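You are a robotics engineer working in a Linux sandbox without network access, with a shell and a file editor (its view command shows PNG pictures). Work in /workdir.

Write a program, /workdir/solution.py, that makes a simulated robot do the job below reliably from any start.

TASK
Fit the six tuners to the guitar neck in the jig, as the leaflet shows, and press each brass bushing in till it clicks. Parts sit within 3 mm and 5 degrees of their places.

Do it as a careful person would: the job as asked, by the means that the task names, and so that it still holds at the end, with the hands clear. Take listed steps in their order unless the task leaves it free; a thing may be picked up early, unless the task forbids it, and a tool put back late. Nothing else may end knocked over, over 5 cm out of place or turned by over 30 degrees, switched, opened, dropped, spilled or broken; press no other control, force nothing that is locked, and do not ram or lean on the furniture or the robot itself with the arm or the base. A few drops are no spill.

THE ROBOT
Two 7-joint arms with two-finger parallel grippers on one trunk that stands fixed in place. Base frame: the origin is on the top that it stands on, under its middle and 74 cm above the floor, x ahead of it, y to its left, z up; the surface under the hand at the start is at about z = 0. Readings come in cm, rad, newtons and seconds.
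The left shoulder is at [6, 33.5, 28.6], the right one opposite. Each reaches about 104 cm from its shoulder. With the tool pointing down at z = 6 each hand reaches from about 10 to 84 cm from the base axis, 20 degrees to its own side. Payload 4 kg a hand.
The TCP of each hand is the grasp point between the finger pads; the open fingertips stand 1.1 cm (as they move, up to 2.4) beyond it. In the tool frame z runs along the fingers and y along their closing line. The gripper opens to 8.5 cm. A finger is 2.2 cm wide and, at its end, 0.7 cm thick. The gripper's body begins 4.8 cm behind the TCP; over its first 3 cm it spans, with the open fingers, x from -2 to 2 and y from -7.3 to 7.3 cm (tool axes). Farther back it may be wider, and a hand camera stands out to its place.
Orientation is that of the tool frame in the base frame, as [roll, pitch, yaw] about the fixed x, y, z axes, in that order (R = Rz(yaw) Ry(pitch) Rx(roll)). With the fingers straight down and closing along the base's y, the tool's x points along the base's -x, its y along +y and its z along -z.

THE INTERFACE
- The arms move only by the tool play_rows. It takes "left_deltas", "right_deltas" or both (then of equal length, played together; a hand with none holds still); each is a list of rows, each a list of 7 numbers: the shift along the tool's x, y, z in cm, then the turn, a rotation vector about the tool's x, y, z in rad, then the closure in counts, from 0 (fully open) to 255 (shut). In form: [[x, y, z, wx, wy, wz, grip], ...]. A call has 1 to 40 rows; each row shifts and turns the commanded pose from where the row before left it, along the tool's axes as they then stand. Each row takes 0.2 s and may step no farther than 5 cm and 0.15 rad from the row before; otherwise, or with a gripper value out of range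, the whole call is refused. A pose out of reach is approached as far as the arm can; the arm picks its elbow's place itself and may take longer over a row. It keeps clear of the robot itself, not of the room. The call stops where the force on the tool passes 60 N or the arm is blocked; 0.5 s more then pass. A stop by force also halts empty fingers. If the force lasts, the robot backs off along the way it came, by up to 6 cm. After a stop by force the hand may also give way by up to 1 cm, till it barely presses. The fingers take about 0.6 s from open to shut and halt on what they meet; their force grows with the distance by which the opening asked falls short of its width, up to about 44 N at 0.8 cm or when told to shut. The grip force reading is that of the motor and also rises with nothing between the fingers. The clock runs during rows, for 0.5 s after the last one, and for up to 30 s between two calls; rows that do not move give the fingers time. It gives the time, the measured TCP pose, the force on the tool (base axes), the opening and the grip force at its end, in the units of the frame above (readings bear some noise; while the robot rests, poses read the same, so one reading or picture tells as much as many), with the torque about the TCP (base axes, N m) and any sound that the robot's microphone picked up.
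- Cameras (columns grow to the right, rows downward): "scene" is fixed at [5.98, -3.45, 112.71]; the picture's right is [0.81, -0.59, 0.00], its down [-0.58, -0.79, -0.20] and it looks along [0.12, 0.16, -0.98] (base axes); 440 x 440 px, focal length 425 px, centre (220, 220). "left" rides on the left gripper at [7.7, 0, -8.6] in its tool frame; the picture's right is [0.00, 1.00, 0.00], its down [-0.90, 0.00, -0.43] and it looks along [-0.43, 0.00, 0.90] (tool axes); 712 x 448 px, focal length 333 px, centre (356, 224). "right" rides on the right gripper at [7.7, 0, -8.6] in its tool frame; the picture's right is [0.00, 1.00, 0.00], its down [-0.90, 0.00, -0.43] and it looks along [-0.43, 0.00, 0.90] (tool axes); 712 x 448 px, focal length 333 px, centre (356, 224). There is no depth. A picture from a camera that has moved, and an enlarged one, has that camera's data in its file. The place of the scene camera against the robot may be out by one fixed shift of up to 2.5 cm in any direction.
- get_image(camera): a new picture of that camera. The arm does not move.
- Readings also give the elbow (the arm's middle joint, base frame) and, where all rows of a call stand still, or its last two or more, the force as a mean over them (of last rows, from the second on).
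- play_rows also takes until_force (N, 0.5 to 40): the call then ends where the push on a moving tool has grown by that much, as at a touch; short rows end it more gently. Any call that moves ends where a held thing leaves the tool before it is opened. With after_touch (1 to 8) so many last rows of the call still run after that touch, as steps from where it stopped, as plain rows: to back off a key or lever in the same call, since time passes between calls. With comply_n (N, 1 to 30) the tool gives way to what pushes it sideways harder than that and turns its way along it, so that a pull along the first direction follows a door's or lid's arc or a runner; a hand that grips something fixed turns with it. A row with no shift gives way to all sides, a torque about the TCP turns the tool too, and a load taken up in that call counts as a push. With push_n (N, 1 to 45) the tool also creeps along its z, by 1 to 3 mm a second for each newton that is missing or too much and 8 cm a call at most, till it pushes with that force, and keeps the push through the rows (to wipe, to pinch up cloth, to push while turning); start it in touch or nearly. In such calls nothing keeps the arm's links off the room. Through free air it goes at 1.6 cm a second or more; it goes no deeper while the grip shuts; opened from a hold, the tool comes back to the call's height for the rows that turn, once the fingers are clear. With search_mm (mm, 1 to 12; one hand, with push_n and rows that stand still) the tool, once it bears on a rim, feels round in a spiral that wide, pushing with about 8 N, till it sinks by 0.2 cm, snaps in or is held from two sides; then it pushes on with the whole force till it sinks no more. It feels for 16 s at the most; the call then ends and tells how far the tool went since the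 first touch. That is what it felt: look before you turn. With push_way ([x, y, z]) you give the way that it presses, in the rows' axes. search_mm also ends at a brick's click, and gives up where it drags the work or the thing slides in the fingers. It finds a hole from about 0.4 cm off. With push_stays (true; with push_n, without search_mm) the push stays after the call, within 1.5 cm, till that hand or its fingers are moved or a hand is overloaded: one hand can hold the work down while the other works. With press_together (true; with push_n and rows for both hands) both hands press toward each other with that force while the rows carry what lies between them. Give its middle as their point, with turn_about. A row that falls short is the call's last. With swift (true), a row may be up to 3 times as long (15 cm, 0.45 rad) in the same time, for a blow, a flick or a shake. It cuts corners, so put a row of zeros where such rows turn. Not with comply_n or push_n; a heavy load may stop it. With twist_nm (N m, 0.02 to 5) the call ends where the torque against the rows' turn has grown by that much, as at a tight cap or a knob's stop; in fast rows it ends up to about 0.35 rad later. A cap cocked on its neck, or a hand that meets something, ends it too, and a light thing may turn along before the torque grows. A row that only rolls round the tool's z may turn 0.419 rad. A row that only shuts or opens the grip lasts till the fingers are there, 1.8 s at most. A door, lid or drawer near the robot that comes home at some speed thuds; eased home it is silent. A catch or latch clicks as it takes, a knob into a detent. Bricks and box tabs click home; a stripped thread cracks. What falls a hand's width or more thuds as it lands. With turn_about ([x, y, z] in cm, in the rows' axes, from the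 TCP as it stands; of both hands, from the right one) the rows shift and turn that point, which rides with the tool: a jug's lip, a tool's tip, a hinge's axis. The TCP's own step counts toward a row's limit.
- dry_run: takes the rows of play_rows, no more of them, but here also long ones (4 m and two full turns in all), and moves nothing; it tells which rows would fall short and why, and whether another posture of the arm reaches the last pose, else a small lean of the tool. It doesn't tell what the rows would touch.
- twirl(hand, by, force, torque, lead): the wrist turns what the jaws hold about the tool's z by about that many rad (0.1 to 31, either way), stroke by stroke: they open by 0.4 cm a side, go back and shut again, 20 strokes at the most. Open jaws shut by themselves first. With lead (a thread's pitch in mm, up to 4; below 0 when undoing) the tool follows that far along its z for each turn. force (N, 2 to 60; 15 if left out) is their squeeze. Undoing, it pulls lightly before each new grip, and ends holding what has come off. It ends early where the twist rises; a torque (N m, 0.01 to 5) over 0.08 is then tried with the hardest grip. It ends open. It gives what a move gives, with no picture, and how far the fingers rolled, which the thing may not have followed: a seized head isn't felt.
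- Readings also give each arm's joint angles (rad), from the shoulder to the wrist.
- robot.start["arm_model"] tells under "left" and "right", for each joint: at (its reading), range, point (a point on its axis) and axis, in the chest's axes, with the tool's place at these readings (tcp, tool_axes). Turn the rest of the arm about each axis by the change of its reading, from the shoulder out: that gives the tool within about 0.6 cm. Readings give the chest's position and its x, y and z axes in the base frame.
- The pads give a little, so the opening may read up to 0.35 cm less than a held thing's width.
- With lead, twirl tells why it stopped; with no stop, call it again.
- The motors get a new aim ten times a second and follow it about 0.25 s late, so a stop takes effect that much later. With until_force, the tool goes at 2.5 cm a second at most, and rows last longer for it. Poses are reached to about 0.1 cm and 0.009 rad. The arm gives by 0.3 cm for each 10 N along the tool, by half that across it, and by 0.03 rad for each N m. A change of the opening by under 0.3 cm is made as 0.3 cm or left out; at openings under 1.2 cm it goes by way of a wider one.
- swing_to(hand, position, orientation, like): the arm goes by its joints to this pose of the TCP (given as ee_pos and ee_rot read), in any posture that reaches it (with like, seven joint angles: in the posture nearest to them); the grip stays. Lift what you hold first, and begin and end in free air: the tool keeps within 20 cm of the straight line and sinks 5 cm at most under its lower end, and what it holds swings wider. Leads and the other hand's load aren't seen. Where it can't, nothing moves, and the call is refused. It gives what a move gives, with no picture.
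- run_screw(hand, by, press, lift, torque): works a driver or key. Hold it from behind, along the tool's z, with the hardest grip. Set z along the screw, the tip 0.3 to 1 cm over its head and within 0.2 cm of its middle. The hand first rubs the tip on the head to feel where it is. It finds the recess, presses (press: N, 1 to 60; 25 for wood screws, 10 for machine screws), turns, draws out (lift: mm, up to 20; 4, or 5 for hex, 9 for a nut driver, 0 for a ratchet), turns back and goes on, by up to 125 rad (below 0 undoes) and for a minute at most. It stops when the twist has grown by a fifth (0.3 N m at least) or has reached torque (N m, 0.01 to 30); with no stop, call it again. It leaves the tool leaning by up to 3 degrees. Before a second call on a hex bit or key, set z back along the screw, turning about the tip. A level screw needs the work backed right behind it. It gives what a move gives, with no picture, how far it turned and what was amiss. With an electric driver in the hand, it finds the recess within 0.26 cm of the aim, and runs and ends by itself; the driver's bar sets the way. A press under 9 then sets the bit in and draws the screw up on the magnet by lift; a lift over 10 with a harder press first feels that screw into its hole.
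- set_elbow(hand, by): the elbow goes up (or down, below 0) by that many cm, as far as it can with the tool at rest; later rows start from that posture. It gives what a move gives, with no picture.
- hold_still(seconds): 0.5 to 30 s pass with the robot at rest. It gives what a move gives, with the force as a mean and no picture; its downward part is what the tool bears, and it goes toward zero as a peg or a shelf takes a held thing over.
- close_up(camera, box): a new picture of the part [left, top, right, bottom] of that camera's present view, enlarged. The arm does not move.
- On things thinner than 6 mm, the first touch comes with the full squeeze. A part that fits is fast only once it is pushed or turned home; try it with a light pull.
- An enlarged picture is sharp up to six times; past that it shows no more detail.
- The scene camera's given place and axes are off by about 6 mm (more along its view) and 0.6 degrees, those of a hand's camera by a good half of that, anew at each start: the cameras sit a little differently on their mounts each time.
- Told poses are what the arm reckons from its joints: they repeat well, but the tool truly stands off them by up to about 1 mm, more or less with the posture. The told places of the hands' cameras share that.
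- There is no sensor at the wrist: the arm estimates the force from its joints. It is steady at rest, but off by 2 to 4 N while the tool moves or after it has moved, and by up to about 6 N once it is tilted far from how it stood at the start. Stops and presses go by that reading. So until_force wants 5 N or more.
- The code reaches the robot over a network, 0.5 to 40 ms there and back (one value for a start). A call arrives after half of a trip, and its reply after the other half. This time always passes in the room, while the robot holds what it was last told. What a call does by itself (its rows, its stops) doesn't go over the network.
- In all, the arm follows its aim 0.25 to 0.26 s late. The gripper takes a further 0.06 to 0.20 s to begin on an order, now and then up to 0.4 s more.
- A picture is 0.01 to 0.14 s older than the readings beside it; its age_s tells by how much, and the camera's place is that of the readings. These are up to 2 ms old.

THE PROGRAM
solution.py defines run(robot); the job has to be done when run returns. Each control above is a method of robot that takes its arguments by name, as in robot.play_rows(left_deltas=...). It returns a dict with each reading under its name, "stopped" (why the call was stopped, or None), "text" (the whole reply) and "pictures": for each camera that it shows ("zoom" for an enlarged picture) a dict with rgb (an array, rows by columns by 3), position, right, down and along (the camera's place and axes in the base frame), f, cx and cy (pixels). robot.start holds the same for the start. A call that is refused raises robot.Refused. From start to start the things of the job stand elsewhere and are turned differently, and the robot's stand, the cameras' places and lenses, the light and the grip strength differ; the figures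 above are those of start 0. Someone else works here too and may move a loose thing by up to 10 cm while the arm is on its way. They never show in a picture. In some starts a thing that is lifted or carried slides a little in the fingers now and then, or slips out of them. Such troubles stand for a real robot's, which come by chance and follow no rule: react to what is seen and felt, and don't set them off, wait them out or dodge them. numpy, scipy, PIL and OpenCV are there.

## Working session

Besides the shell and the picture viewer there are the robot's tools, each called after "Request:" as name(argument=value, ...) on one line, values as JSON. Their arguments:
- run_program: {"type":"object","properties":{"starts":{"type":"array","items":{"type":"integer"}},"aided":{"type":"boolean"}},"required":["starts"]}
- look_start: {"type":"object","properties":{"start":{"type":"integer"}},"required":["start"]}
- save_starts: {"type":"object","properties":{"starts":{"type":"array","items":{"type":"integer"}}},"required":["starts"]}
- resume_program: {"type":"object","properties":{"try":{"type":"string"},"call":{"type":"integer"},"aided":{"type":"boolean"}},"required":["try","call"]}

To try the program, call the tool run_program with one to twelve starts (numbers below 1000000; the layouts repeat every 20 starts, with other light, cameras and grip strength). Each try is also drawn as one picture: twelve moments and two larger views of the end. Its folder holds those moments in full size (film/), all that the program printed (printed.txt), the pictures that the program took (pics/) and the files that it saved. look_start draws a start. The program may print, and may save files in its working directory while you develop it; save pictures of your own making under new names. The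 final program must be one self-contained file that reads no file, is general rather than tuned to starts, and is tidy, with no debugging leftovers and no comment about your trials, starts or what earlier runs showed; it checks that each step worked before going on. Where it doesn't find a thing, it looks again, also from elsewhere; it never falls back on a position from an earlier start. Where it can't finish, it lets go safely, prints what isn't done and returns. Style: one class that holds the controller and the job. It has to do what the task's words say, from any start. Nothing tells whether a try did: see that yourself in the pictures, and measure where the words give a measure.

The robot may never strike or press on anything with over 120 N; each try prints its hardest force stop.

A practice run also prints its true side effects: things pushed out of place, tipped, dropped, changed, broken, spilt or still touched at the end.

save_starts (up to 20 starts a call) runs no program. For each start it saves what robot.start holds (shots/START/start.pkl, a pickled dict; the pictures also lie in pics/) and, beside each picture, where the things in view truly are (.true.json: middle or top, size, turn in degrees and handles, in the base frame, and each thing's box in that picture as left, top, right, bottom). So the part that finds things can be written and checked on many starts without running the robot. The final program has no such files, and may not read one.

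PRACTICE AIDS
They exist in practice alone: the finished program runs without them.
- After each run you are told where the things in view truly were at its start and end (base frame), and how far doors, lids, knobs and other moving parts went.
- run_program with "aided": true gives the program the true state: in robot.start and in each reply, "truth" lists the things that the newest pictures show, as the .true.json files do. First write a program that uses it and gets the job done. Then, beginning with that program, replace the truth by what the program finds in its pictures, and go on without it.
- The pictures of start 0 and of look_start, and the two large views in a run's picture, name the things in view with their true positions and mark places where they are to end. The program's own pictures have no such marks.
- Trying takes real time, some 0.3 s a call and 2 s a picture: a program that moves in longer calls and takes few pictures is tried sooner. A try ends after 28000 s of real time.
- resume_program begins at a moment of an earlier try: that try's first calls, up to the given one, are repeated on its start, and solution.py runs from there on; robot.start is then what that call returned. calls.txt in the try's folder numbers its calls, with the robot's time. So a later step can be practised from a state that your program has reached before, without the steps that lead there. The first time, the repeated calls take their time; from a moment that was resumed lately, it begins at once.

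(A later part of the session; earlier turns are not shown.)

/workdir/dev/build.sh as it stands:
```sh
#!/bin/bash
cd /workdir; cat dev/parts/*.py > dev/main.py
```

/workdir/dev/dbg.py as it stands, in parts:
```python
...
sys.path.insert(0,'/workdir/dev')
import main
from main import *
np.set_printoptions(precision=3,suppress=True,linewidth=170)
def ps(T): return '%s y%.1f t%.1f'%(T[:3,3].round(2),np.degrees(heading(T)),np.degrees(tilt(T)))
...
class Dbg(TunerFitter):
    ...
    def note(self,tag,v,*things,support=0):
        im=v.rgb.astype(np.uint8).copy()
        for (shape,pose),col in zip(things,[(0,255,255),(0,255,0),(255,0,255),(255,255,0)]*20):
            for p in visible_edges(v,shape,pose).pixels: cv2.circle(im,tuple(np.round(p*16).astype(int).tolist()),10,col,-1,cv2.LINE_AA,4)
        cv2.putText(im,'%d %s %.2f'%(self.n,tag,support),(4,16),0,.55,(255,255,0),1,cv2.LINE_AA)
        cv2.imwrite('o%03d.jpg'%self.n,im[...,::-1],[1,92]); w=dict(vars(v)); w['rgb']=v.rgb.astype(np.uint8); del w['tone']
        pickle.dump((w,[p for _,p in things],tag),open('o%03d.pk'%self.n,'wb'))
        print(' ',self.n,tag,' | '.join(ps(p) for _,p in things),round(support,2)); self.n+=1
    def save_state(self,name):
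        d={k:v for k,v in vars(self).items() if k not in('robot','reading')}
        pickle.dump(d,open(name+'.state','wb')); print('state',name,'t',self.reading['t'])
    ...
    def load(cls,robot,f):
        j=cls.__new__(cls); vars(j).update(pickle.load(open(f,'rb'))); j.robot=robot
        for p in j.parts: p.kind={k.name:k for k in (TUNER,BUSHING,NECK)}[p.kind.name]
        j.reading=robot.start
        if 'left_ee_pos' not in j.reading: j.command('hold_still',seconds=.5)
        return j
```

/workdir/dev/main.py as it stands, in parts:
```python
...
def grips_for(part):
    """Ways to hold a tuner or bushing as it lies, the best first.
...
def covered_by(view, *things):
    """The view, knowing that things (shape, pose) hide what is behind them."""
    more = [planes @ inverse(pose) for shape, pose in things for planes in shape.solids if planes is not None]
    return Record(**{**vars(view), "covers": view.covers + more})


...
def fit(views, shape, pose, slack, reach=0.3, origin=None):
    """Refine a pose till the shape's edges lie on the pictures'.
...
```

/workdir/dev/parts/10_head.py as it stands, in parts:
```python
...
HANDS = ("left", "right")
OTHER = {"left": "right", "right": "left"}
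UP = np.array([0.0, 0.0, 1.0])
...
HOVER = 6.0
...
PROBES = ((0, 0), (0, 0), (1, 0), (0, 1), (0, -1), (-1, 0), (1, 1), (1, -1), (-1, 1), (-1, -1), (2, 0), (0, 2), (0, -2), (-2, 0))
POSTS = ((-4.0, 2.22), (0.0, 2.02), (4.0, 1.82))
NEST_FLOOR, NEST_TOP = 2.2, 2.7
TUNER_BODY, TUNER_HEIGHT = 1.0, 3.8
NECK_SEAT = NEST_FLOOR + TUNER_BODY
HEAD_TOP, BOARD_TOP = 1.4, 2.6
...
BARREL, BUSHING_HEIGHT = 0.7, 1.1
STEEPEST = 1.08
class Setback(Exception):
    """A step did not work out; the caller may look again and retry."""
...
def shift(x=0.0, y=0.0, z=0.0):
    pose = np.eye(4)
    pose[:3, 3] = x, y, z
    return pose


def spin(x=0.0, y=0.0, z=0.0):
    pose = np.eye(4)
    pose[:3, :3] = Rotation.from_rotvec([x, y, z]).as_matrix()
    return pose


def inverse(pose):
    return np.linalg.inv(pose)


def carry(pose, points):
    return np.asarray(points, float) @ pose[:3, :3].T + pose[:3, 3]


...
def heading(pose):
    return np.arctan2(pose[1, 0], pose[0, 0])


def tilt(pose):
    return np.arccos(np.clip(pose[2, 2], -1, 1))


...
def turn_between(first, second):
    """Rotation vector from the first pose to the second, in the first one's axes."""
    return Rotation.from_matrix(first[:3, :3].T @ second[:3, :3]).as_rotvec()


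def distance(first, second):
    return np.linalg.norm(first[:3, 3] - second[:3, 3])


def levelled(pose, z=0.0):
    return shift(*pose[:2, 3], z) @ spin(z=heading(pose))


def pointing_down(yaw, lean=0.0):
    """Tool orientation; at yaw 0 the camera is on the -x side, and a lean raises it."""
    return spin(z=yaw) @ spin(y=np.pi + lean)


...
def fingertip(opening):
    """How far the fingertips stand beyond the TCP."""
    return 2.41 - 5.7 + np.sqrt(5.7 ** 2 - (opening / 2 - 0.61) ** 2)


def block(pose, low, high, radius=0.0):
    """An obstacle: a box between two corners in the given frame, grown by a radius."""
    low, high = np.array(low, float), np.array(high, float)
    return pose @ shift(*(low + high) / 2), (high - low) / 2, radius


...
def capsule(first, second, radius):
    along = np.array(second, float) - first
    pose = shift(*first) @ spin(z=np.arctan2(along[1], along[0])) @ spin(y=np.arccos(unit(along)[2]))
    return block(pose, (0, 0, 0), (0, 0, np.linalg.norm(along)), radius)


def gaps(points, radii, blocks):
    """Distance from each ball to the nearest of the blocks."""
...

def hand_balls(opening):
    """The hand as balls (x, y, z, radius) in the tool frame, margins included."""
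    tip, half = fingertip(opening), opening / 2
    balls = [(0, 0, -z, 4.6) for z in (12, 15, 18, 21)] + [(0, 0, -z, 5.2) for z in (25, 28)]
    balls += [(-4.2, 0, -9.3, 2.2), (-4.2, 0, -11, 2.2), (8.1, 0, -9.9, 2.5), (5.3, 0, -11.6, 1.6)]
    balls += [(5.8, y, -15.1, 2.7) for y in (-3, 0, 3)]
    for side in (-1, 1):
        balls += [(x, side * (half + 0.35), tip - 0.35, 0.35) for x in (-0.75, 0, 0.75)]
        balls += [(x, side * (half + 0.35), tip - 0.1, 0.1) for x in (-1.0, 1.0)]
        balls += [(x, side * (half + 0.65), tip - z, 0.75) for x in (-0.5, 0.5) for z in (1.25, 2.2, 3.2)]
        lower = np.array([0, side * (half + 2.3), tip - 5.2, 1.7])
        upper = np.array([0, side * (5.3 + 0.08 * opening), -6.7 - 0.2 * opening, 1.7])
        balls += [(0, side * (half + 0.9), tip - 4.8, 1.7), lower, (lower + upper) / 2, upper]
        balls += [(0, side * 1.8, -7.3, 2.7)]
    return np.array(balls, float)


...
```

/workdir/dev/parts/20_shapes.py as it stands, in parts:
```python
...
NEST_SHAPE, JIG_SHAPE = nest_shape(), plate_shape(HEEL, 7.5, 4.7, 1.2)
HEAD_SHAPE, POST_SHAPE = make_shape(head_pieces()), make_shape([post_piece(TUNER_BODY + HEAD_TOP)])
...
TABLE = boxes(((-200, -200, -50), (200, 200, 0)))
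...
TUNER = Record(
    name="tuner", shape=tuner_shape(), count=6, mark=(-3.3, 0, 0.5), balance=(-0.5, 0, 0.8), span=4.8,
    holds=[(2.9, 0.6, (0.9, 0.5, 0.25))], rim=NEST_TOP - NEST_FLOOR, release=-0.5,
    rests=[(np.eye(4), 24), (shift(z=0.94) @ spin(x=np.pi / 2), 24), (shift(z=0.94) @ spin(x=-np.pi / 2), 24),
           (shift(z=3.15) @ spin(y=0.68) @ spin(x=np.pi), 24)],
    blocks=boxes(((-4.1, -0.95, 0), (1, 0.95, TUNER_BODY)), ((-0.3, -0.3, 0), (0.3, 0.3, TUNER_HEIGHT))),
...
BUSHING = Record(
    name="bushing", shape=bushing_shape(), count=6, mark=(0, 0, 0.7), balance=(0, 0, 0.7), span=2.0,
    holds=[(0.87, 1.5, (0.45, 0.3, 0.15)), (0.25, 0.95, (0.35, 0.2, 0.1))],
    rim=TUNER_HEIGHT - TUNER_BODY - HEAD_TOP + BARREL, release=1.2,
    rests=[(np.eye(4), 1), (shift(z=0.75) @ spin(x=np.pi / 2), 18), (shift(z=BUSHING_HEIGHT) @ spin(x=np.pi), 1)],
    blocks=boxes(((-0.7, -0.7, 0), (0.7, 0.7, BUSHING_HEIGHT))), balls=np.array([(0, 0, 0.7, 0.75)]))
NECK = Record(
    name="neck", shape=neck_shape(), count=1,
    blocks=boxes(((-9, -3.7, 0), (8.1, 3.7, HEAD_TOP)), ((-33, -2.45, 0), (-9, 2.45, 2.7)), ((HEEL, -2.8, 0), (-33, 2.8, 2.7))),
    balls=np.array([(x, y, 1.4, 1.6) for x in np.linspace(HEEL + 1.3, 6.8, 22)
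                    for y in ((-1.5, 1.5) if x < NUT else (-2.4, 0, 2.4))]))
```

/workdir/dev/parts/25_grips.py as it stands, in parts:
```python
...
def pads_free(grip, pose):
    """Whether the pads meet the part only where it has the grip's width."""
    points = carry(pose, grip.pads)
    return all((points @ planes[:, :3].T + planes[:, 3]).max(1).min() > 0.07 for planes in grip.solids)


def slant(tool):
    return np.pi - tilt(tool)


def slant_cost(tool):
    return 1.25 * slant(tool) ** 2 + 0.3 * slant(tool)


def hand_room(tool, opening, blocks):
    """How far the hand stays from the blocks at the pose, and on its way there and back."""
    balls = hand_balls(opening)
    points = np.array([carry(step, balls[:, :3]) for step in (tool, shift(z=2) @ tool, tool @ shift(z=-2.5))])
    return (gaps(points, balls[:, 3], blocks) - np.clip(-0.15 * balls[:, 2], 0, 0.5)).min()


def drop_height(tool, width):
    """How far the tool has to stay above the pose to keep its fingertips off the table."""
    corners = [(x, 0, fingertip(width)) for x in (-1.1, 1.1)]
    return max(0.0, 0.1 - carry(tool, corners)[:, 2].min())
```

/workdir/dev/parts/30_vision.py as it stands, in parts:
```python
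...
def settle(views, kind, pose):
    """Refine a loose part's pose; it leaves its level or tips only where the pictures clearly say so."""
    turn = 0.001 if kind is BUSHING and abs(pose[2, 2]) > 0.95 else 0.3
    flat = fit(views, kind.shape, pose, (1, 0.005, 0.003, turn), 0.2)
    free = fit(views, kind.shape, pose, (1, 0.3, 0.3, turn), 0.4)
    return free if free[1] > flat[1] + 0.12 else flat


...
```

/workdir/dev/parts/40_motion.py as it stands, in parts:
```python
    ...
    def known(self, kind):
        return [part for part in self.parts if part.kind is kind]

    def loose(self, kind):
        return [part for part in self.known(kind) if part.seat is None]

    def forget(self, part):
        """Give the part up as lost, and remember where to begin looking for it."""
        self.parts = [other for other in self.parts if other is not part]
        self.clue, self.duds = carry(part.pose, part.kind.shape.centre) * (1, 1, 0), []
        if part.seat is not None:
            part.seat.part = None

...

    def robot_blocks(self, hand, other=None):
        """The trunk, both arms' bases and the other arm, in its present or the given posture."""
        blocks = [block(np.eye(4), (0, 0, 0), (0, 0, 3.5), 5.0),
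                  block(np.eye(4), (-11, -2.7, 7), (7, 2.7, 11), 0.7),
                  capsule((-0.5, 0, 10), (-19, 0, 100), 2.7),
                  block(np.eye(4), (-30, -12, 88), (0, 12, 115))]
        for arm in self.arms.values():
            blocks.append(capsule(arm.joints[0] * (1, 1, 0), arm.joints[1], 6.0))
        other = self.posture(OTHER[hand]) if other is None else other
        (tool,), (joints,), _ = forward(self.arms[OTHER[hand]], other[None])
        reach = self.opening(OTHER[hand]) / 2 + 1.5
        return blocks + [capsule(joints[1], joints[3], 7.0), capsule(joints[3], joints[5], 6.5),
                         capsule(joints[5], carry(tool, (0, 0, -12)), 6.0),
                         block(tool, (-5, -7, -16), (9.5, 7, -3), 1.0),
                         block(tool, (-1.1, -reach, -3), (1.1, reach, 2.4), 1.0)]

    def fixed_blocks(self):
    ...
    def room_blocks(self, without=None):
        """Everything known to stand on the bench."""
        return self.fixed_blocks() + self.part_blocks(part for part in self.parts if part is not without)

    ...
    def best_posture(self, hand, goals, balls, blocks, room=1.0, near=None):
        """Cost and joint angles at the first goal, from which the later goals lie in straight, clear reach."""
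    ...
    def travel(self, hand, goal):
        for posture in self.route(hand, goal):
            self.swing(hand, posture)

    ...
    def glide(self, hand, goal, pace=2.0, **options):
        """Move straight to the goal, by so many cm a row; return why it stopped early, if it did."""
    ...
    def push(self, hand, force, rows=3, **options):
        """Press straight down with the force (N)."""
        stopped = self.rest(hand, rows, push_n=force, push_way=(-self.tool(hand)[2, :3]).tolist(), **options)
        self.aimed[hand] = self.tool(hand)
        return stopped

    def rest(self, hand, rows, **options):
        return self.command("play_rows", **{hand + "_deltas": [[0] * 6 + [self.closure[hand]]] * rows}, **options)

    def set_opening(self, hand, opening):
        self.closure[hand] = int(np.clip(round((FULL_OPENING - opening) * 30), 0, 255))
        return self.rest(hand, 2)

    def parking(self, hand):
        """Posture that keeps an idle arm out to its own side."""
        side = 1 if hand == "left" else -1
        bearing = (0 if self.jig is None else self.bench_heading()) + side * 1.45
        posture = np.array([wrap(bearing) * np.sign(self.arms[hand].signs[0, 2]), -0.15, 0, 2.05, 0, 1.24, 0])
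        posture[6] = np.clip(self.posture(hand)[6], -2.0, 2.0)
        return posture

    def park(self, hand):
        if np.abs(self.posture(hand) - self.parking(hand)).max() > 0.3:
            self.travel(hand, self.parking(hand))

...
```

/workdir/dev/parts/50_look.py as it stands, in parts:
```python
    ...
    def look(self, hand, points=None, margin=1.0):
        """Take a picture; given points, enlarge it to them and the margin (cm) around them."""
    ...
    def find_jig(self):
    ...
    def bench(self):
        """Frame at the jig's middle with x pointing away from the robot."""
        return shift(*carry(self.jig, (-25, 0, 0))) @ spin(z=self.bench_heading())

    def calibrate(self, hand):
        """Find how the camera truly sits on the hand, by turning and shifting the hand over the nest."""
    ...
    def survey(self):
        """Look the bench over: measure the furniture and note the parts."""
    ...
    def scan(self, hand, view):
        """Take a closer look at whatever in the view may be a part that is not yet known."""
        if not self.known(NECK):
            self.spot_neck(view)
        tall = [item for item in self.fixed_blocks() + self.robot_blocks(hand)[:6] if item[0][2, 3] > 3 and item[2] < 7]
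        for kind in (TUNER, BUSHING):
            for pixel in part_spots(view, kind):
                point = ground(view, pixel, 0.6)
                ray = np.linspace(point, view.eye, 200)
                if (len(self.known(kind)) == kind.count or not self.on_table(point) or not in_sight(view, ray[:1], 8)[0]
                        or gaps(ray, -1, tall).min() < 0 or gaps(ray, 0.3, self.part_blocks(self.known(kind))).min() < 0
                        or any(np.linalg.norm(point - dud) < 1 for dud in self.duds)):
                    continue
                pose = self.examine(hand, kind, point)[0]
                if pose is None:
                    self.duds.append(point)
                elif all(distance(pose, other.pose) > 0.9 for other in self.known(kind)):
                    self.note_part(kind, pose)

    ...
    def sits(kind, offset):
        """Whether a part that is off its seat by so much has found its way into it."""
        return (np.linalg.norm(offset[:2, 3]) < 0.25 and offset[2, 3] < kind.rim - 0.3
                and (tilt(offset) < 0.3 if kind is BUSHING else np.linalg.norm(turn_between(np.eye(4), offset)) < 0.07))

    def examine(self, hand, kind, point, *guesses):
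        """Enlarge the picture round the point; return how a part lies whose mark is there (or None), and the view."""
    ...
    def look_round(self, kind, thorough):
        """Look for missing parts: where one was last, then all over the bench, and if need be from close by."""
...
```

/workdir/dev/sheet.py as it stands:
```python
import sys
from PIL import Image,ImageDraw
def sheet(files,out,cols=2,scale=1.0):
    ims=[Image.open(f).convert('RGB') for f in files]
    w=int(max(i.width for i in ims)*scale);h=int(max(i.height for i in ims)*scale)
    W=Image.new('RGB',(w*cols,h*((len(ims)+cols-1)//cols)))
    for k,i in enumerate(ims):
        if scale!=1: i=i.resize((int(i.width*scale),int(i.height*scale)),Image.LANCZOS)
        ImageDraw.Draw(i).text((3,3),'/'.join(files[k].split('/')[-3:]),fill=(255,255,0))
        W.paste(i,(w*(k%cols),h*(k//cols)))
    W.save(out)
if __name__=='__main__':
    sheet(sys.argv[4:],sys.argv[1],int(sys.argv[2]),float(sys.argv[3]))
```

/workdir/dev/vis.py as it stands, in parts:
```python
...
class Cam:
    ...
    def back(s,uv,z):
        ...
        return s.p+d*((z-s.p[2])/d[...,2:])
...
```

```bash
cd /workdir/dev; python - <<'E'
s=open('parts/40_motion.py').read()
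a=s.index('    def robot_blocks('); b=s.index('        other = self.posture(OTHER[hand]) if other')
s=s[:a]+'''    def trunk_blocks(self):
        """The trunk, its camera mast and both arms' bases."""
        return [block(np.eye(4), (0, 0, 0), (0, 0, 3.5), 5.0), block(np.eye(4), (-11, -2.7, 7), (7, 2.7, 11), 0.7),
                capsule((-0.5, 0, 10), (-19, 0, 100), 2.7), block(np.eye(4), (-30, -12, 88), (0, 12, 115)),
                *(capsule(arm.joints[0] * (1, 1, 0), arm.joints[1], 6.0) for arm in self.arms.values())]

    def robot_blocks(self, hand, other=None):
        """What of the robot a hand may meet, with the other arm in its present or the given posture."""
'''+s[b:]
s=s.replace('''        return blocks + [capsule(joints[1], joints[3], 7.0), capsule(joints[3], joints[5], 6.5),
                         capsule(joints[5], carry(tool, (0, 0, -12)), 6.0),
                         block(tool, (-5, -7, -16), (9.5, 7, -3), 1.0),
                         block(tool, (-1.1, -reach, -3), (1.1, reach, 2.4), 1.0)]
''','''        return [*self.trunk_blocks(), capsule(joints[1], joints[3], 7.0), capsule(joints[3], joints[5], 6.5),
                capsule(joints[5], carry(tool, (0, 0, -12)), 6.0), block(tool, (-5, -7, -16), (9.5, 7, -3), 1.0),
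                block(tool, (-1.1, -reach, -3), (1.1, reach, 2.4), 1.0)]
''')
open('parts/40_motion.py','w').write(s)
s=open('parts/50_look.py').read()
s=s.replace("self.robot_blocks(hand)[:6] if item[0][2, 3] > 3 and item[2] < 7]","self.trunk_blocks() if item[0][2, 3] > 3]")
open('parts/50_look.py','w').write(s)
s=open('parts/10_head.py').read()
s=s.replace('''def hand_balls(''','''def nearby(blocks, point, radius):
    return [item for item in blocks if gaps(point[None], radius, [item])[0] < 0]


def hand_balls(''')
s=s.replace('''def pointing_down(''','''def rolled_like(pose, model):
    """The pose turned about its own z so as to be as like the model as can be."""
    m = inverse(pose) @ model
    return pose @ spin(z=np.arctan2(m[1, 0] - m[0, 1], m[0, 0] + m[1, 1]))


def pointing_down(''')
open('parts/10_head.py','w').write(s)
E
cat > parts/60_handle.py <<'E'
    # ------------------------------------------------------------ handling

    def plan_move(self, part, targets):
        """Choose the hand, grip and postures that take the part to one of the targets (pose, extra cost)."""
        room = self.room_blocks(without=part)
        blocks = {hand: room + self.robot_blocks(hand, self.parking(OTHER[hand])) for hand in HANDS}
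        room += self.trunk_blocks()
        close = nearby(room, part.pose[:3, 3], 35)
        solved = {}

        def posture(hand, *goals):
            key = hand, (np.round(goals, 2) + 0.0).tobytes()
            if key not in solved:
                solved[key] = self.best_posture(hand, goals, hand_balls(2.0), blocks[hand])
            return solved[key]

        best = None
        for grip in grips_for(part):
            if best and grip.cost + 0.3 > best.cost:
                break
            poses = [pose for pose in grip.poses if pads_free(grip, pose)]
            takes = [(0.1 * k + extra, pose, grip.width + play) for play, extra in ((1.6, 0), (0.7, 0.25))
                     for k, pose in enumerate(poses) if hand_room(part.pose @ pose, grip.width + play, close) > 0.06]
            for target, extra in targets if takes else ():
                cost, pose, opening = min(takes, key=lambda take: take[0] + 3 * drop_height(target @ take[1], grip.width))
                drop = drop_height(target @ pose, grip.width)
                first, last = part.pose @ pose, shift(z=drop) @ target @ pose
                cost += grip.cost + extra + 3 * drop + slant_cost(last)
                if (best and cost + 0.3 > best.cost or drop > 1 or slant(last) > STEEPEST
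                        or hand_room(last, grip.width + 0.6, room) < 0.04):
                    continue
                for hand in HANDS:
                    start = posture(hand, first @ shift(z=-HOVER), first)
                    end = start and posture(hand, shift(z=HOVER) @ last, last)
                    total = end and cost + start[0] + end[0] + 0.15 * np.abs(end[1] - start[1]).max()
                    if end and (not best or total < best.cost):
                        best = Record(cost=total, hand=hand, grip=pose, width=grip.width, opening=opening,
                                      target=target, drop=drop, start=start[1], end=end[1])
        return best

    def plan_staging(self, part):
        """Plan to set an awkward part down in the open, and more upright if that can be done."""
        grid = carry(self.bench(), [(x, y, 0) for x in range(-30, 21, 5) for y in range(-45, 61, 5)])
        room = gaps(grid + 0.5 * UP, 0, self.room_blocks(without=part)[len(TABLE):] + self.trunk_blocks())
        remote = np.min([np.abs(np.linalg.norm((grid - arm.joints[1])[:, :2], axis=1) - 40) for arm in self.arms.values()], axis=0)
        cost = np.linalg.norm(grid - part.pose[:3, 3], axis=1) + 2 * remote + 5 * np.maximum(12 - room, 0) + 99 * (room < 5.5)
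        rests = [rest for rest, _ in part.kind.rests if tilt(rest) < tilt(part.pose) + 0.5]
        for _ in range(3):
            spot = grid[cost.argmin()]
            cost += 99 * (np.linalg.norm(grid - spot, axis=1) < 12)
            targets = [(shift(*spot) @ spin(z=yaw) @ rest, 6 * tilt(rest)) for rest in rests for yaw in np.arange(8) * np.pi / 4]
            plan = self.plan_move(part, targets)
            if plan:
                return plan
        return None

    def take(self, part, plan):
        """Look at the part from close by, grip it and lift it."""
        hand, kind, planned = plan.hand, part.kind, part.pose
        print("plan", kind.name, ps(part.pose), hand, round(plan.cost, 2), ps(plan.grip @ spin(y=np.pi)), "drop", round(plan.drop, 2), "t", round(self.reading["t"]))  #D
        self.park(OTHER[hand])
        self.set_opening(hand, plan.opening)
        self.travel(hand, plan.start)
        pose, far = self.examine(hand, kind, carry(planned, kind.mark), planned)
        if pose is None:
            self.forget(part)
            raise Setback(f"the {kind.name} is not where it was")
        part.pose = rolled_like(pose, planned) if kind is BUSHING else pose
        if (distance(part.pose, planned) > 1.5 or np.linalg.norm(turn_between(planned, part.pose)) > 0.3
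                or hand_room(part.pose @ plan.grip, plan.opening, self.room_blocks(without=part)) < -0.03):
            raise Setback(f"the {kind.name} lies otherwise than was thought")
        self.glide(hand, part.pose @ plan.grip @ shift(z=-2.5))
        self.rest(hand, 1)
        near = self.look(hand, carry(part.pose, kind.shape.edges[:, :3]), 0.8)
        part.pose, support = settle([far, near], kind, part.pose)
        self.note("near", near, (kind.shape, part.pose), support=support)  #D
        if support < 0.4 or self.glide(hand, part.pose @ plan.grip, 1.0, until_force=8):
            raise Setback(f"the fingers do not get round the {kind.name}")
        self.set_opening(hand, 0)
        print("  grip", self.opening(hand), ps(inverse(part.pose @ plan.grip) @ self.tool(hand)))  #D
        if not plan.width - 0.3 < self.opening(hand) < plan.width + 0.2:
            self.set_opening(hand, plan.opening)
            raise Setback(f"the grip on the {kind.name} failed")
        self.hold(part, hand, plan)
        self.glide(hand, shift(z=4) @ self.aimed[hand])

    def hold(self, part, hand, plan):
        """Note that the hand has the part, and where it can be put back."""
        part.hand, part.width, part.in_hand = hand, self.opening(hand), inverse(self.tool(hand)) @ part.pose
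        part.home, self.held = (plan.start, part.pose), part

    def let_go(self, rise=4.5):
        part, self.held = self.held, None
        part.pose = self.tool(part.hand) @ part.in_hand
        self.set_opening(part.hand, part.width + 0.8)
        self.glide(part.hand, shift(z=rise) @ self.aimed[part.hand])
        self.rest(part.hand, 1)

    def set_down(self, posture, target):
        """Put the held part down gently."""
        part = self.held
        self.travel(part.hand, posture)
        self.glide(part.hand, shift(z=1.6) @ target @ inverse(part.in_hand))
        self.glide(part.hand, shift(z=-1.9) @ self.aimed[part.hand], 0.2, until_force=6)
        print("  set down", ps(self.tool(part.hand) @ part.in_hand))  #D
        self.let_go()

    def stage(self, part):
        """Move an awkward part to where, or turn it so that, it is easier to take."""
        plan = self.plan_staging(part)
        if not plan:
            raise Setback(f"there is no way to take the {part.kind.name}")
        self.take(part, plan)
        self.set_down(plan.end, plan.target)
        self.forget(part)
        self.scan(plan.hand, self.look(plan.hand))

    def fetch(self, seat):
        """Bring a loose part over the seat; return it, or None if one had to be readied first."""
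        kind, goal = seat.kind, self.jig @ seat.pose
        if not self.loose(kind):
            self.look_round(kind, thorough=True)
            return None
        part = min(self.loose(kind), key=lambda part: (part.setbacks // 2, tilt(part.pose) > 0.5, distance(part.pose, goal)))
        part.setbacks += 1
        yaws = np.arange(12) * np.pi / 6 if kind is BUSHING else [0]
        plan = tilt(part.pose) < 0.6 and self.plan_move(part, [(goal @ spin(z=yaw), 0) for yaw in yaws])
        if not plan or slant(plan.target @ plan.grip) > 0.55:
            return self.stage(part)
        self.take(part, plan)
        self.travel(plan.hand, plan.end)
        return part

    # ------------------------------------------------------------- fitting

    def look_at_seat(self, hand, seat):
        """A picture of the seat with its surroundings, and the seat's pose as that picture has it."""
        goal, kind = self.jig @ seat.pose, seat.kind
        base, shape = (self.jig, NEST_SHAPE) if kind is TUNER else (self.jig @ shift(z=NECK_SEAT), HEAD_SHAPE)
        points = [carry(base, shape.edges[:, :3]), *(carry(shift(z=z) @ goal, kind.shape.edges[:, :3]) for z in (0, HOVER))]
        view = self.look(hand, np.vstack(points), 0.3)
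        if self.held is not None:
            self.see_held(view)
        things = [(part.kind.shape, part.pose) for part in self.parts if distance(part.pose, goal) < 14]
        seen, support = fit([covered_by(view, *things)], shape, base, (0.3, 0.3, 0.01, 0.02), 0.3)
        if support < 0.35:
            raise Setback(f"the {kind.name}'s seat is not seen clearly")
        goal = seen @ inverse(base) @ goal
        if kind is BUSHING:
            foot = goal @ shift(z=BARREL - HEAD_TOP - TUNER_BODY)
            clear = view if self.held is None else covered_by(view, (kind.shape, self.held.pose))
            post, backing = fit([clear], POST_SHAPE, foot, (0.04, 0.003, 0.003, 0.001), 0.12)
            print("   post", ps(inverse(foot) @ post), round(backing, 2))  #D
            self.note("post", clear, (POST_SHAPE, post), support=backing)  #D
            goal = shift(*(post - foot)[:3, 3] * (backing > 0.4)) @ goal
        self.note("seat", view, (shape, seen), *([] if self.held is None else [(kind.shape, self.held.pose)]), support=support)  #D
        return view, shift(*goal[:3, 3] - self.jig[:3, :3] @ seat.pose[:3, 3]) @ spin(z=heading(seen)) @ seat.pose

    def see_held(self, view):
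        """Refine how the part sits in the fingers."""
        part = self.held
        tool, turn = self.tool(part.hand), 0.1 if part.kind is TUNER else 0.001
        snug = fit([view], part.kind.shape, tool @ part.in_hand, (0.2, 0.05, 0.01, turn), 0.2)
        slid = fit([view], part.kind.shape, tool @ part.in_hand, (0.4, 0.3, 0.2, turn), 0.5)
        part.pose, support = slid if slid[1] > snug[1] + 0.08 else snug
        print("   held", ps(inverse(tool @ part.in_hand) @ part.pose), round(snug[1], 2), round(slid[1], 2))  #D
        if support < 0.4:
            raise Setback(f"the {part.kind.name} sits badly in the fingers")
        part.in_hand = inverse(tool) @ part.pose

    def insert(self, part, seat):
        """Lower the held part into its seat; where it meets the rim instead, try a little to each side."""
        hand, kind = part.hand, part.kind

        def come_over(goal, height):
            if kind is BUSHING:
                goal = rolled_like(goal, self.tool(hand) @ part.in_hand)
            self.glide(hand, shift(z=kind.rim + height) @ goal @ inverse(part.in_hand), 1.5)

        goal = self.look_at_seat(hand, seat)[1]
        for k, probe in enumerate(PROBES):
            if k in (0, 1, 6):
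                come_over(goal, 0.5 if kind is TUNER else 1.2)
                self.rest(hand, 1)
                goal = self.look_at_seat(hand, seat)[1]
            come_over(goal @ shift(*kind.play * np.array(probe)), 0.3)
            stopped = self.glide(hand, shift(z=kind.release - kind.rim - 0.3) @ self.aimed[hand], 0.15, until_force=6)
            height = (self.tool(hand) @ part.in_hand - goal)[2, 3]
            print("   down", probe, bool(stopped), ps(inverse(goal) @ self.tool(hand) @ part.in_hand))  #D
            if height < kind.rim - 0.35:
                return
            self.glide(hand, shift(z=kind.rim + 0.3 - height) @ self.aimed[hand])
        raise Setback(f"the {kind.name} does not go into its seat")

    def confirm(self, hand, part, seat):
        """Check by sight that the part that was let go of lies in its seat."""
        view, goal = self.look_at_seat(hand, seat)
        lifts = (0,) if part.kind is TUNER else (0, 0.3, 0.6)
        pose, support = max((fit([view], part.kind.shape, shift(z=lift) @ goal, (0.1, 0.1, 0.05, 0.05), 0.2) for lift in lifts),
                            key=lambda item: item[1])
        self.note("confirm", view, (part.kind.shape, pose), support=support)  #D
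        print("   lies", ps(inverse(goal) @ pose), round(support, 2))  #D
        if support < 0.5 or not self.sits(part.kind, inverse(goal) @ pose):
            self.forget(part)
            raise Setback(f"the {part.kind.name} does not lie in its seat")
        seat.part, part.seat, part.pose = part, seat, self.jig @ seat.pose
        return goal

    def fill(self, seat):
        part = self.fetch(seat)
        if part is not None:
            self.insert(part, seat)
            self.let_go()
            goal = self.confirm(part.hand, part, seat)
            if seat.kind is BUSHING:
                self.press(part.hand, seat, goal)

    def press(self, hand, seat, goal):
        """Press the bushing home with the fingertips, one on each side of the post."""
        self.set_opening(hand, 0.9)
        home = rolled_like(shift(*goal[:3, 3]) @ pointing_down(0), self.tool(hand)) @ shift(z=-BUSHING_HEIGHT - fingertip(0.9))
        self.glide(hand, shift(z=1.6) @ home)
        print("   touch", self.glide(hand, home, 0.2, until_force=8), ps(inverse(home) @ self.tool(hand)), self.opening(hand))  #D
        clicks = self.clicks
        for force in (25, 45):
            stopped = self.push(hand, force, 8)
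            print("   push", force, stopped, ps(inverse(home) @ self.tool(hand)), self.reading[hand + "_contact_force"], self.clicks - clicks, self.opening(hand))  #D
            if self.clicks > clicks:
                break
        self.glide(hand, shift(z=HOVER) @ home)
        seat.pressed = self.clicks > clicks

E
python - <<'E'
s=open('parts/20_shapes.py').read()
s=s.replace("release=-0.5,","release=-0.5, play=0.05,").replace("release=1.2,","release=1.2, play=0.1,")
open('parts/20_shapes.py','w').write(s)
E
cat > parts/70_job.py <<'E'
    # ------------------------------------------------------------- the job

    def prepare(self):
        """Find the jig, learn how the cameras sit, and look the bench over."""
        self.find_jig()
        for hand in HANDS:
            self.calibrate(hand)
        near = -np.sign(self.jig[:2, 1] @ self.jig[:2, 3])
        self.seats = [Record(kind=kind, pose=shift(x, side * y, z) @ spin(z=-side * np.pi / 2), part=None, pressed=False)
                      for kind, z in ((TUNER, NEST_FLOOR), (BUSHING, NECK_SEAT + HEAD_TOP - BARREL))
                      for side in (near, -near) for x, y in POSTS]
        self.survey()

    def recover(self):
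        """After a setback: put back what is held, come clear, and find what went missing."""
        for hand in HANDS:
            if self.tool(hand)[2, 3] < 13:
                self.glide(hand, shift(z=4) @ self.tool(hand))
        if self.held is not None:
            self.set_down(*self.held.home)

    def persist(self, step, done, kind, attempts):
        """Repeat a step till it is done, clearing up after each setback."""
        for _ in range(attempts):
            try:
                if self.clue is not None and len(self.known(kind)) < kind.count:
                    self.look_round(kind, thorough=False)
                if not done():
                    step()
            except Setback as reason:
                print(f"Setback: {reason}.")
                try:
                    self.recover()
                except Setback as further:
                    print(f"Setback: {further}.")
            if done():
                return
        raise Setback(f"a {kind.name} could not be fitted")

    def fit_all(self, kind):
        for seat in self.seats:
            if seat.kind is kind:
                self.persist(lambda: self.fill(seat), lambda: seat.part is not None, kind, 12)

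E
sed -i 's/^#!.*/#!\/bin\/bash/' build.sh; ./build.sh
cat > ../solution.py <<'E'
import sys
sys.path.insert(0,'/workdir/dev')
from dbg import *
def run(robot):
    j=Dbg(robot)
    j.prepare(); j.save_state('survey')
    print([(p.kind.name,ps(p.pose)) for p in j.parts if p.kind is NECK],len(j.known(TUNER)),len(j.known(BUSHING)),len(j.duds))
    j.fit_all(TUNER); j.save_state('tuners')
E
python - <<'E'
s=open('dbg.py').read()
s=s.replace("""        for p in j.parts: p.kind={k.name:k for k in (TUNER,BUSHING,NECK)}[p.kind.name]""","""        for p in j.parts+j.seats: p.kind={k.name:k for k in (TUNER,BUSHING,NECK)}[p.kind.name]""")
s=s.replace("import main\nfrom main import *","import builtins\nLOG=open('log.txt','a',1)\n_p=builtins.print\ndef lp(*a,**k):\n    _p(*a,file=LOG)\n    if a and isinstance(a[0],str) and a[0].startswith(('Setback','Not','The job','REFUSED','state','!')): _p(*a)\nimport main\nfrom main import *\nmain.print=lp\nprint=lp")
open('dbg.py','w').write(s)
E
cd /tmp && python -c "
import sys; sys.path.insert(0,'/workdir/dev'); import dbg"; python -m pyflakes /workdir/dev/main.py 2>&1 | head
```

```text
python3.13: No module named pyflakes
```

```bash
cd /workdir/dev; python - <<'E'
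s=open('parts/60_handle.py').read()
s=s.replace("return view, shift(*goal[:3, 3] - self.jig[:3, :3] @ seat.pose[:3, 3]) @ spin(z=heading(seen)) @ seat.pose","return view, levelled(goal, goal[2, 3])")
open('parts/60_handle.py','w').write(s)
E
./build.sh
```

```text
(no output)
```

Request:
run_program(starts=[0])

```text
start 0: the program ran to its end; ended at 397 s after 247 calls; force stops 0; side effects: none; picture: runs/022_start0/film.png
truly, at the start (base frame, cm): fretted guitar neck middle [44.2, -10.2, 1.4], turned -92.0 degrees; tuner middle [47.7, 37.3, 1.9], turned -159.0 degrees; tuner middle [26.2, 37.3, 1.9], turned 131.0 degrees; tuner middle [38.1, 39.3, 1.9], turned 45.0 degrees; tuner middle [58.3, 26.9, 1.9], turned -90.0 degrees; tuner middle [38.9, 31.6, 1.9], turned 60.0 degrees; tuner middle [42.8, 51.0, 1.9], turned 9.0 degrees; brass bushing middle [53.4, 22.9, 0.6], turned 84.0 degrees; brass bushing middle [26.1, -20.3, 0.6], turned 69.0 degrees; brass bushing middle [26.0, -12.1, 0.7], turned 88.0 degrees; fret wire carton middle [65.2, 60.0, 4.2], turned -88.0 degrees; nut blanks carton middle [65.2, 42.0, 4.2], turned -93.0 degrees; leaflet middle [66.2, -0.3, 13.3], turned -91.0 degrees
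truly, at the end (base frame, cm): fretted guitar neck middle [44.2, -10.2, 1.4], turned -92.0 degrees; tuner middle [36.0, 17.0, 3.9], turned 91.0 degrees; tuner middle [28.6, 21.0, 3.9], turned -90.0 degrees; tuner middle [28.8, 25.0, 3.9], turned -89.0 degrees; tuner middle [35.7, 21.0, 3.9], turned 90.0 degrees; tuner middle [28.4, 17.0, 3.9], turned -89.0 degrees; tuner middle [35.5, 25.0, 3.9], turned 91.0 degrees; brass bushing middle [53.4, 22.9, 0.6], turned 84.0 degrees; brass bushing middle [22.3, -19.9, 0.6], turned 104.0 degrees; brass bushing middle [18.8, -13.4, 0.6], turned -64.0 degrees; brass bushing middle [26.1, -20.3, 0.6], turned 69.0 degrees; brass bushing middle [26.0, -12.1, 0.7], turned 88.0 degrees; brass bushing middle [14.2, 1.5, 0.6], turned -88.0 degrees; nut blanks carton middle [65.2, 42.0, 4.2], turned -93.0 degrees; leaflet middle [66.2, -0.3, 13.3], turned -91.0 degrees
state survey t 124.6
state tuners t 396.8
```

```bash
cd /workdir; cut -c1-170 runs/022_start0/log.txt | head -150
```

```text
  fixture 89 [24.45  3.64 -0.  ] y-0.6 t0.0 0.76
  fixture 60 [23.45 54.94 -0.  ] y-0.2 t0.0 0.63
  fixture 151 [ 23.41 -41.03  -0.01] y0.1 t0.0 0.62
  neck 0.0 8.4 [44.7  14.35 -0.03] y88.3 t0.1 0.77
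  0 examine [48.15 35.73  0.07] y-69.4 t1.1 0.56
  1 examine [70.68 27.85  0.  ] y-132.5 t0.0 0.2
  2 examine [59.77 26.8   0.  ] y-0.1 t0.2 0.55
  3 examine [71.83 30.76  0.94] y44.0 t90.0 0.22
  4 examine [36.93 40.45  0.01] y134.1 t0.2 0.56
  5 examine [37.45 32.56 -0.16] y149.4 t0.9 0.6
  6 examine [ 23.78 -14.11   6.35] y-1.0 t141.0 0.27
  7 examine [ 62.48 -15.89   0.94] y85.3 t90.0 0.3
  8 examine [ 63.07 -14.36   1.2 ] y-86.4 t109.7 0.39
  9 examine [ 22.11 -19.97  -0.  ] y-0.0 t0.0 0.81
  10 examine [ 26.63 -12.54   3.11] y-94.3 t89.3 0.77
  11 examine [ 25.91 -20.32  -0.  ] y0.0 t0.0 0.95
  12 examine [53.3  22.79 -0.  ] y-0.0 t0.0 0.73
  fixture 103 [24.48  3.62 -0.  ] y-0.6 t0.0 0.78
  fixture 60 [23.45 54.94 -0.  ] y-0.2 t0.0 0.62
  fixture 194 [ 23.48 -41.05  -0.01] y0.1 t0.1 0.64
  fixture 90 [-10.09   2.95   0.  ] y89.9 t0.0 0.97
  13 examine [24.95 36.41 -0.04] y-138.9 t1.0 0.58
  14 examine [-1.99 -2.5   0.94] y-179.4 t90.1 0.47
  15 examine [14.04  1.57  0.73] y0.3 t166.5 0.72
  fixture 191 [24.52  3.59  0.  ] y-0.7 t0.1 0.68
  fixture 253 [23.24 54.99 -0.02] y0.3 t0.1 0.57
  fixture 206 [ 23.49 -41.06  -0.01] y0.1 t0.0 0.63
  fixture 98 [-10.09   2.94   0.  ] y89.9 t0.0 0.96
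  16 examine [42.35 52.58  0.  ] y99.0 t0.1 0.62
  fixture 190 [24.52  3.59  0.  ] y-0.7 t0.1 0.68
  fixture 255 [23.24 54.99 -0.02] y0.3 t0.1 0.57
  fixture 205 [ 23.49 -41.06  -0.01] y0.1 t0.0 0.63
  fixture 159 [-10.05   2.98   0.  ] y89.9 t0.0 0.8
  17 examine [ 26.7  -12.     0.75] y-91.8 t90.0 0.78
state survey t 124.6
[('neck', '[44.7  14.35 -0.03] y88.3 t0.1')] 6 6 6
plan tuner [37.45 32.56 -0.16] y149.4 t0.9 left 0.94 [-0.  -0.   4.4] y30.0 t0.0 drop 0.0 t 125
  18 examine [37.34 32.38 -0.09] y150.0 t0.2 0.71
  19 near [37.34 32.38 -0.09] y150.0 t0.2 0.72
  grip 0.6 [-0.03  0.02 -0.02] y-0.1 t0.1
   held [-0.06 -0.04  0.03] y-0.1 t0.4 0.78 0.79
  20 seat [32.12 21.07 -0.04] y90.3 t0.3 | [29.84 16.91  8.16] y0.1 t0.2 0.78
   held [0.01 0.03 0.04] y-0.1 t0.1 0.83 0.84
  21 seat [32.13 21.11 -0.04] y90.3 t0.1 | [29.85 17.07  3.15] y0.0 t0.3 0.82
   down (0, 0) True [-0.01 -0.08  0.41] y-0.3 t0.3
   held [-0.05 -0.01  0.02] y-0.0 t0.2 0.84 0.82
  22 seat [32.13 21.11 -0.03] y90.3 t0.1 | [29.84 17.04  3.23] y0.0 t0.5 0.81
   down (0, 0) True [-0.    0.05 -0.15] y0.3 t0.1
  23 seat [32.13 21.09 -0.05] y90.2 t0.2 0.76
  24 confirm [29.89 17.09  2.08] y0.8 t0.3 0.76
   lies [-0.03  0.02 -0.06] y0.5 t0.3 0.76
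plan tuner [24.95 36.41 -0.04] y-138.9 t1.0 right 1.37 [0.26 0.   4.38] y0.0 t10.0 drop 0.0 t 162
  25 examine [24.89 36.29 -0.  ] y-138.9 t0.1 0.85
  26 near [24.91 36.29  0.  ] y-139.0 t0.2 0.78
  grip 0.6 [ 0.01  0.01 -0.03] y-0.1 t0.2
   held [-0.03 -0.    0.04] y-0.2 t0.2 0.84 0.66
  27 seat [32.18 20.99 -0.05] y89.9 t0.2 | [30.13 21.02  8.22] y-0.4 t0.3 0.76
   held [-0.04  0.01  0.01] y-0.1 t0.1 0.94 0.7
  28 seat [32.18 21.   -0.02] y89.9 t0.3 | [30.14 21.    3.16] y-0.2 t0.1 0.77
   down (0, 0) True [-0.01  0.05  0.43] y-0.1 t0.1
   held [ 0.04 -0.02  0.02] y0.1 t0.1 0.94 0.7
  29 seat [32.19 20.98 -0.  ] y89.9 t0.3 | [30.19 21.03  3.25] y-0.1 t0.1 0.77
   down (0, 0) True [ 0.    0.01 -0.1 ] y0.0 t0.1
  30 seat [32.18 20.97 -0.05] y89.9 t0.3 0.76
  31 confirm [30.17 21.    2.17] y-0.1 t0.3 0.88
   lies [0.   0.01 0.01] y0.0 t0.3 0.88
plan tuner [36.93 40.45  0.01] y134.1 t0.2 left 1.26 [-0.  -0.   4.4] y30.0 t0.0 drop 0.0 t 215
  32 examine [36.88 40.46 -0.08] y134.4 t0.2 0.74
  33 near [36.88 40.47 -0.08] y134.3 t0.3 0.72
  grip 0.6 [-0.03  0.03 -0.01] y0.0 t0.2
   held [ 0.    0.06 -0.01] y0.4 t0.3 0.74 0.59
  34 seat [32.15 21.05 -0.05] y90.2 t0.2 | [30.32 24.97  8.19] y0.7 t0.4 0.73
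   held [-0.05 -0.03  0.11] y0.2 t0.2 0.78 0.63
  35 seat [32.16 21.04 -0.07] y90.2 t0.3 | [30.23 25.    3.26] y0.4 t0.3 0.75
   down (0, 0) True [ 0.01 -0.02 -0.11] y0.2 t0.2
  36 seat [32.15 21.05 -0.07] y90.2 t0.2 0.74
  37 confirm [30.26 25.04  2.11] y0.7 t0.2 0.74
   lies [-0.04 -0.01 -0.  ] y0.5 t0.2 0.74
plan tuner [48.15 35.73  0.07] y-69.4 t1.1 left 1.26 [-0.  -0.   4.4] y30.0 t0.0 drop 0.0 t 254
  38 examine [48.23 35.81  0.  ] y-69.5 t0.1 0.74
  39 near [48.24 35.8   0.  ] y-69.5 t0.1 0.74
  grip 0.6 [-0.02  0.03 -0.02] y0.0 t0.1
   held [ 0.03  0.07 -0.01] y-0.1 t0.6 0.78 0.79
  40 seat [32.12 21.03  0.04] y90.4 t0.4 | [34.32 16.91  8.19] y179.7 t0.4 0.61
   held [-0.01 -0.04 -0.01] y0.0 t0.1 0.68 0.45
  41 seat [32.1  21.07  0.  ] y90.4 t0.5 | [34.39 17.15  3.26] y-179.6 t0.5 0.67
   down (0, 0) True [-0.    0.05 -0.22] y-0.0 t0.1
  42 seat [32.08 21.09 -0.  ] y90.3 t0.4 0.7
  43 confirm [34.37 17.06  2.02] y-179.0 t0.2 0.68
   lies [-0.03  0.04 -0.16] y0.7 t0.2 0.68
plan tuner [59.77 26.8   0.  ] y-0.1 t0.2 left 1.84 [-0.16 -0.58  4.32] y75.0 t10.0 drop 0.0 t 292
  44 examine [59.78 26.93  0.16] y0.2 t0.4 0.74
  45 near [59.81 26.91  0.16] y-0.1 t0.4 0.63
  grip 0.56 [0.04 0.04 0.  ] y-0.2 t0.1
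   held [-0.04  0.06  0.06] y0.5 t0.4 0.67 0.7
  46 seat [32.12 21.06  0.06] y90.3 t0.6 | [34.08 20.89  8.25] y-180.0 t0.2 0.53
   held [ 0.01 -0.01  0.  ] y-0.1 t0.7 0.73 0.76
  47 seat [32.15 21.03  0.03] y90.3 t0.3 | [34.18 21.08  3.23] y-179.7 t0.9 0.58
   down (0, 0) True [ 0.05  0.02 -0.02] y0.1 t0.2
  48 seat [32.2  21.06  0.17] y90.6 t0.6 0.51
  49 confirm [34.12 21.1   2.22] y179.7 t0.6 0.64
   lies [ 0.08  0.01 -0.15] y-0.9 t0.6 0.64
plan tuner [42.35 52.58  0.  ] y99.0 t0.1 left 0.78 [-0.  -0.   4.4] y30.0 t0.0 drop 0.0 t 328
  50 examine [42.49 52.62 -0.  ] y98.5 t0.0 0.77
  51 near [42.47 52.63  0.  ] y98.7 t0.0 0.65
  grip 0.6 [ 0.04 -0.06 -0.01] y-0.2 t0.2
   held [ 0.08 -0.03 -0.04] y-1.3 t0.6 0.79 0.55
  52 seat [32.13 21.06  0.  ] y90.2 t0.3 | [33.97 24.99  8.15] y178.4 t0.8 0.6
   held [-0.04 -0.01 -0.03] y-0.0 t0.3 0.75 0.75
  53 seat [32.16 21.03 -0.04] y90.2 t0.1 | [33.97 25.08  3.17] y-179.9 t0.4 0.7
   down (0, 0) True [-0.05  0.01  0.38] y-0.2 t0.2
   held [ 0.01 -0.02 -0.02] y0.1 t0.2 0.73 0.72
  54 seat [32.15 21.04 -0.04] y90.2 t0.1 | [33.96 25.03  3.14] y-179.8 t0.0 0.7
   down (0, 0) True [-0.05 -0.01  0.34] y-0.0 t0.0
   down (1, 0) True [0.01 0.06 0.31] y0.0 t0.1
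   down (0, 1) True [-0.07  0.08  0.34] y-0.0 t0.0
   down (0, -1) True [ 0.01 -0.03  0.36] y-0.0 t0.1
   down (-1, 0) True [-0.03  0.02  0.36] y0.0 t0.0
   held [ 0.03  0.01 -0.  ] y-0.2 t0.2 0.72 0.54
  55 seat [32.14 21.05 -0.02] y90.2 t0.2 | [33.98 24.96  3.14] y-180.0 t0.2 0.71
   down (1, 1) True [0.05 0.13 0.3 ] y-0.3 t0.2
   down (1, -1) True [ 0.09 -0.02  0.31] y-0.2 t0.1
   down (-1, 1) True [0.01 0.19 0.29] y-0.3 t0.2
   down (-1, -1) True [-0.08  0.07  0.3 ] y-0.3 t0.2
   down (2, 0) True [ 0.16  0.12 -0.28] y-0.3 t0.2
  56 seat [32.29 21.15  0.71] y90.1 t0.9 0.56
  57 confirm [33.98 25.06  2.36] y-179.6 t0.7 0.62
   lies [ 0.14  0.06 -0.6 ] y0.4 t0.7 0.62
state tuners t 396.8
```

```bash
cd /workdir/runs/022_start0; python ../../dev/sheet.py /tmp/a.png 2 1 o053.jpg o056.jpg o047.jpg o048.jpg
```

```text
(no output)
```

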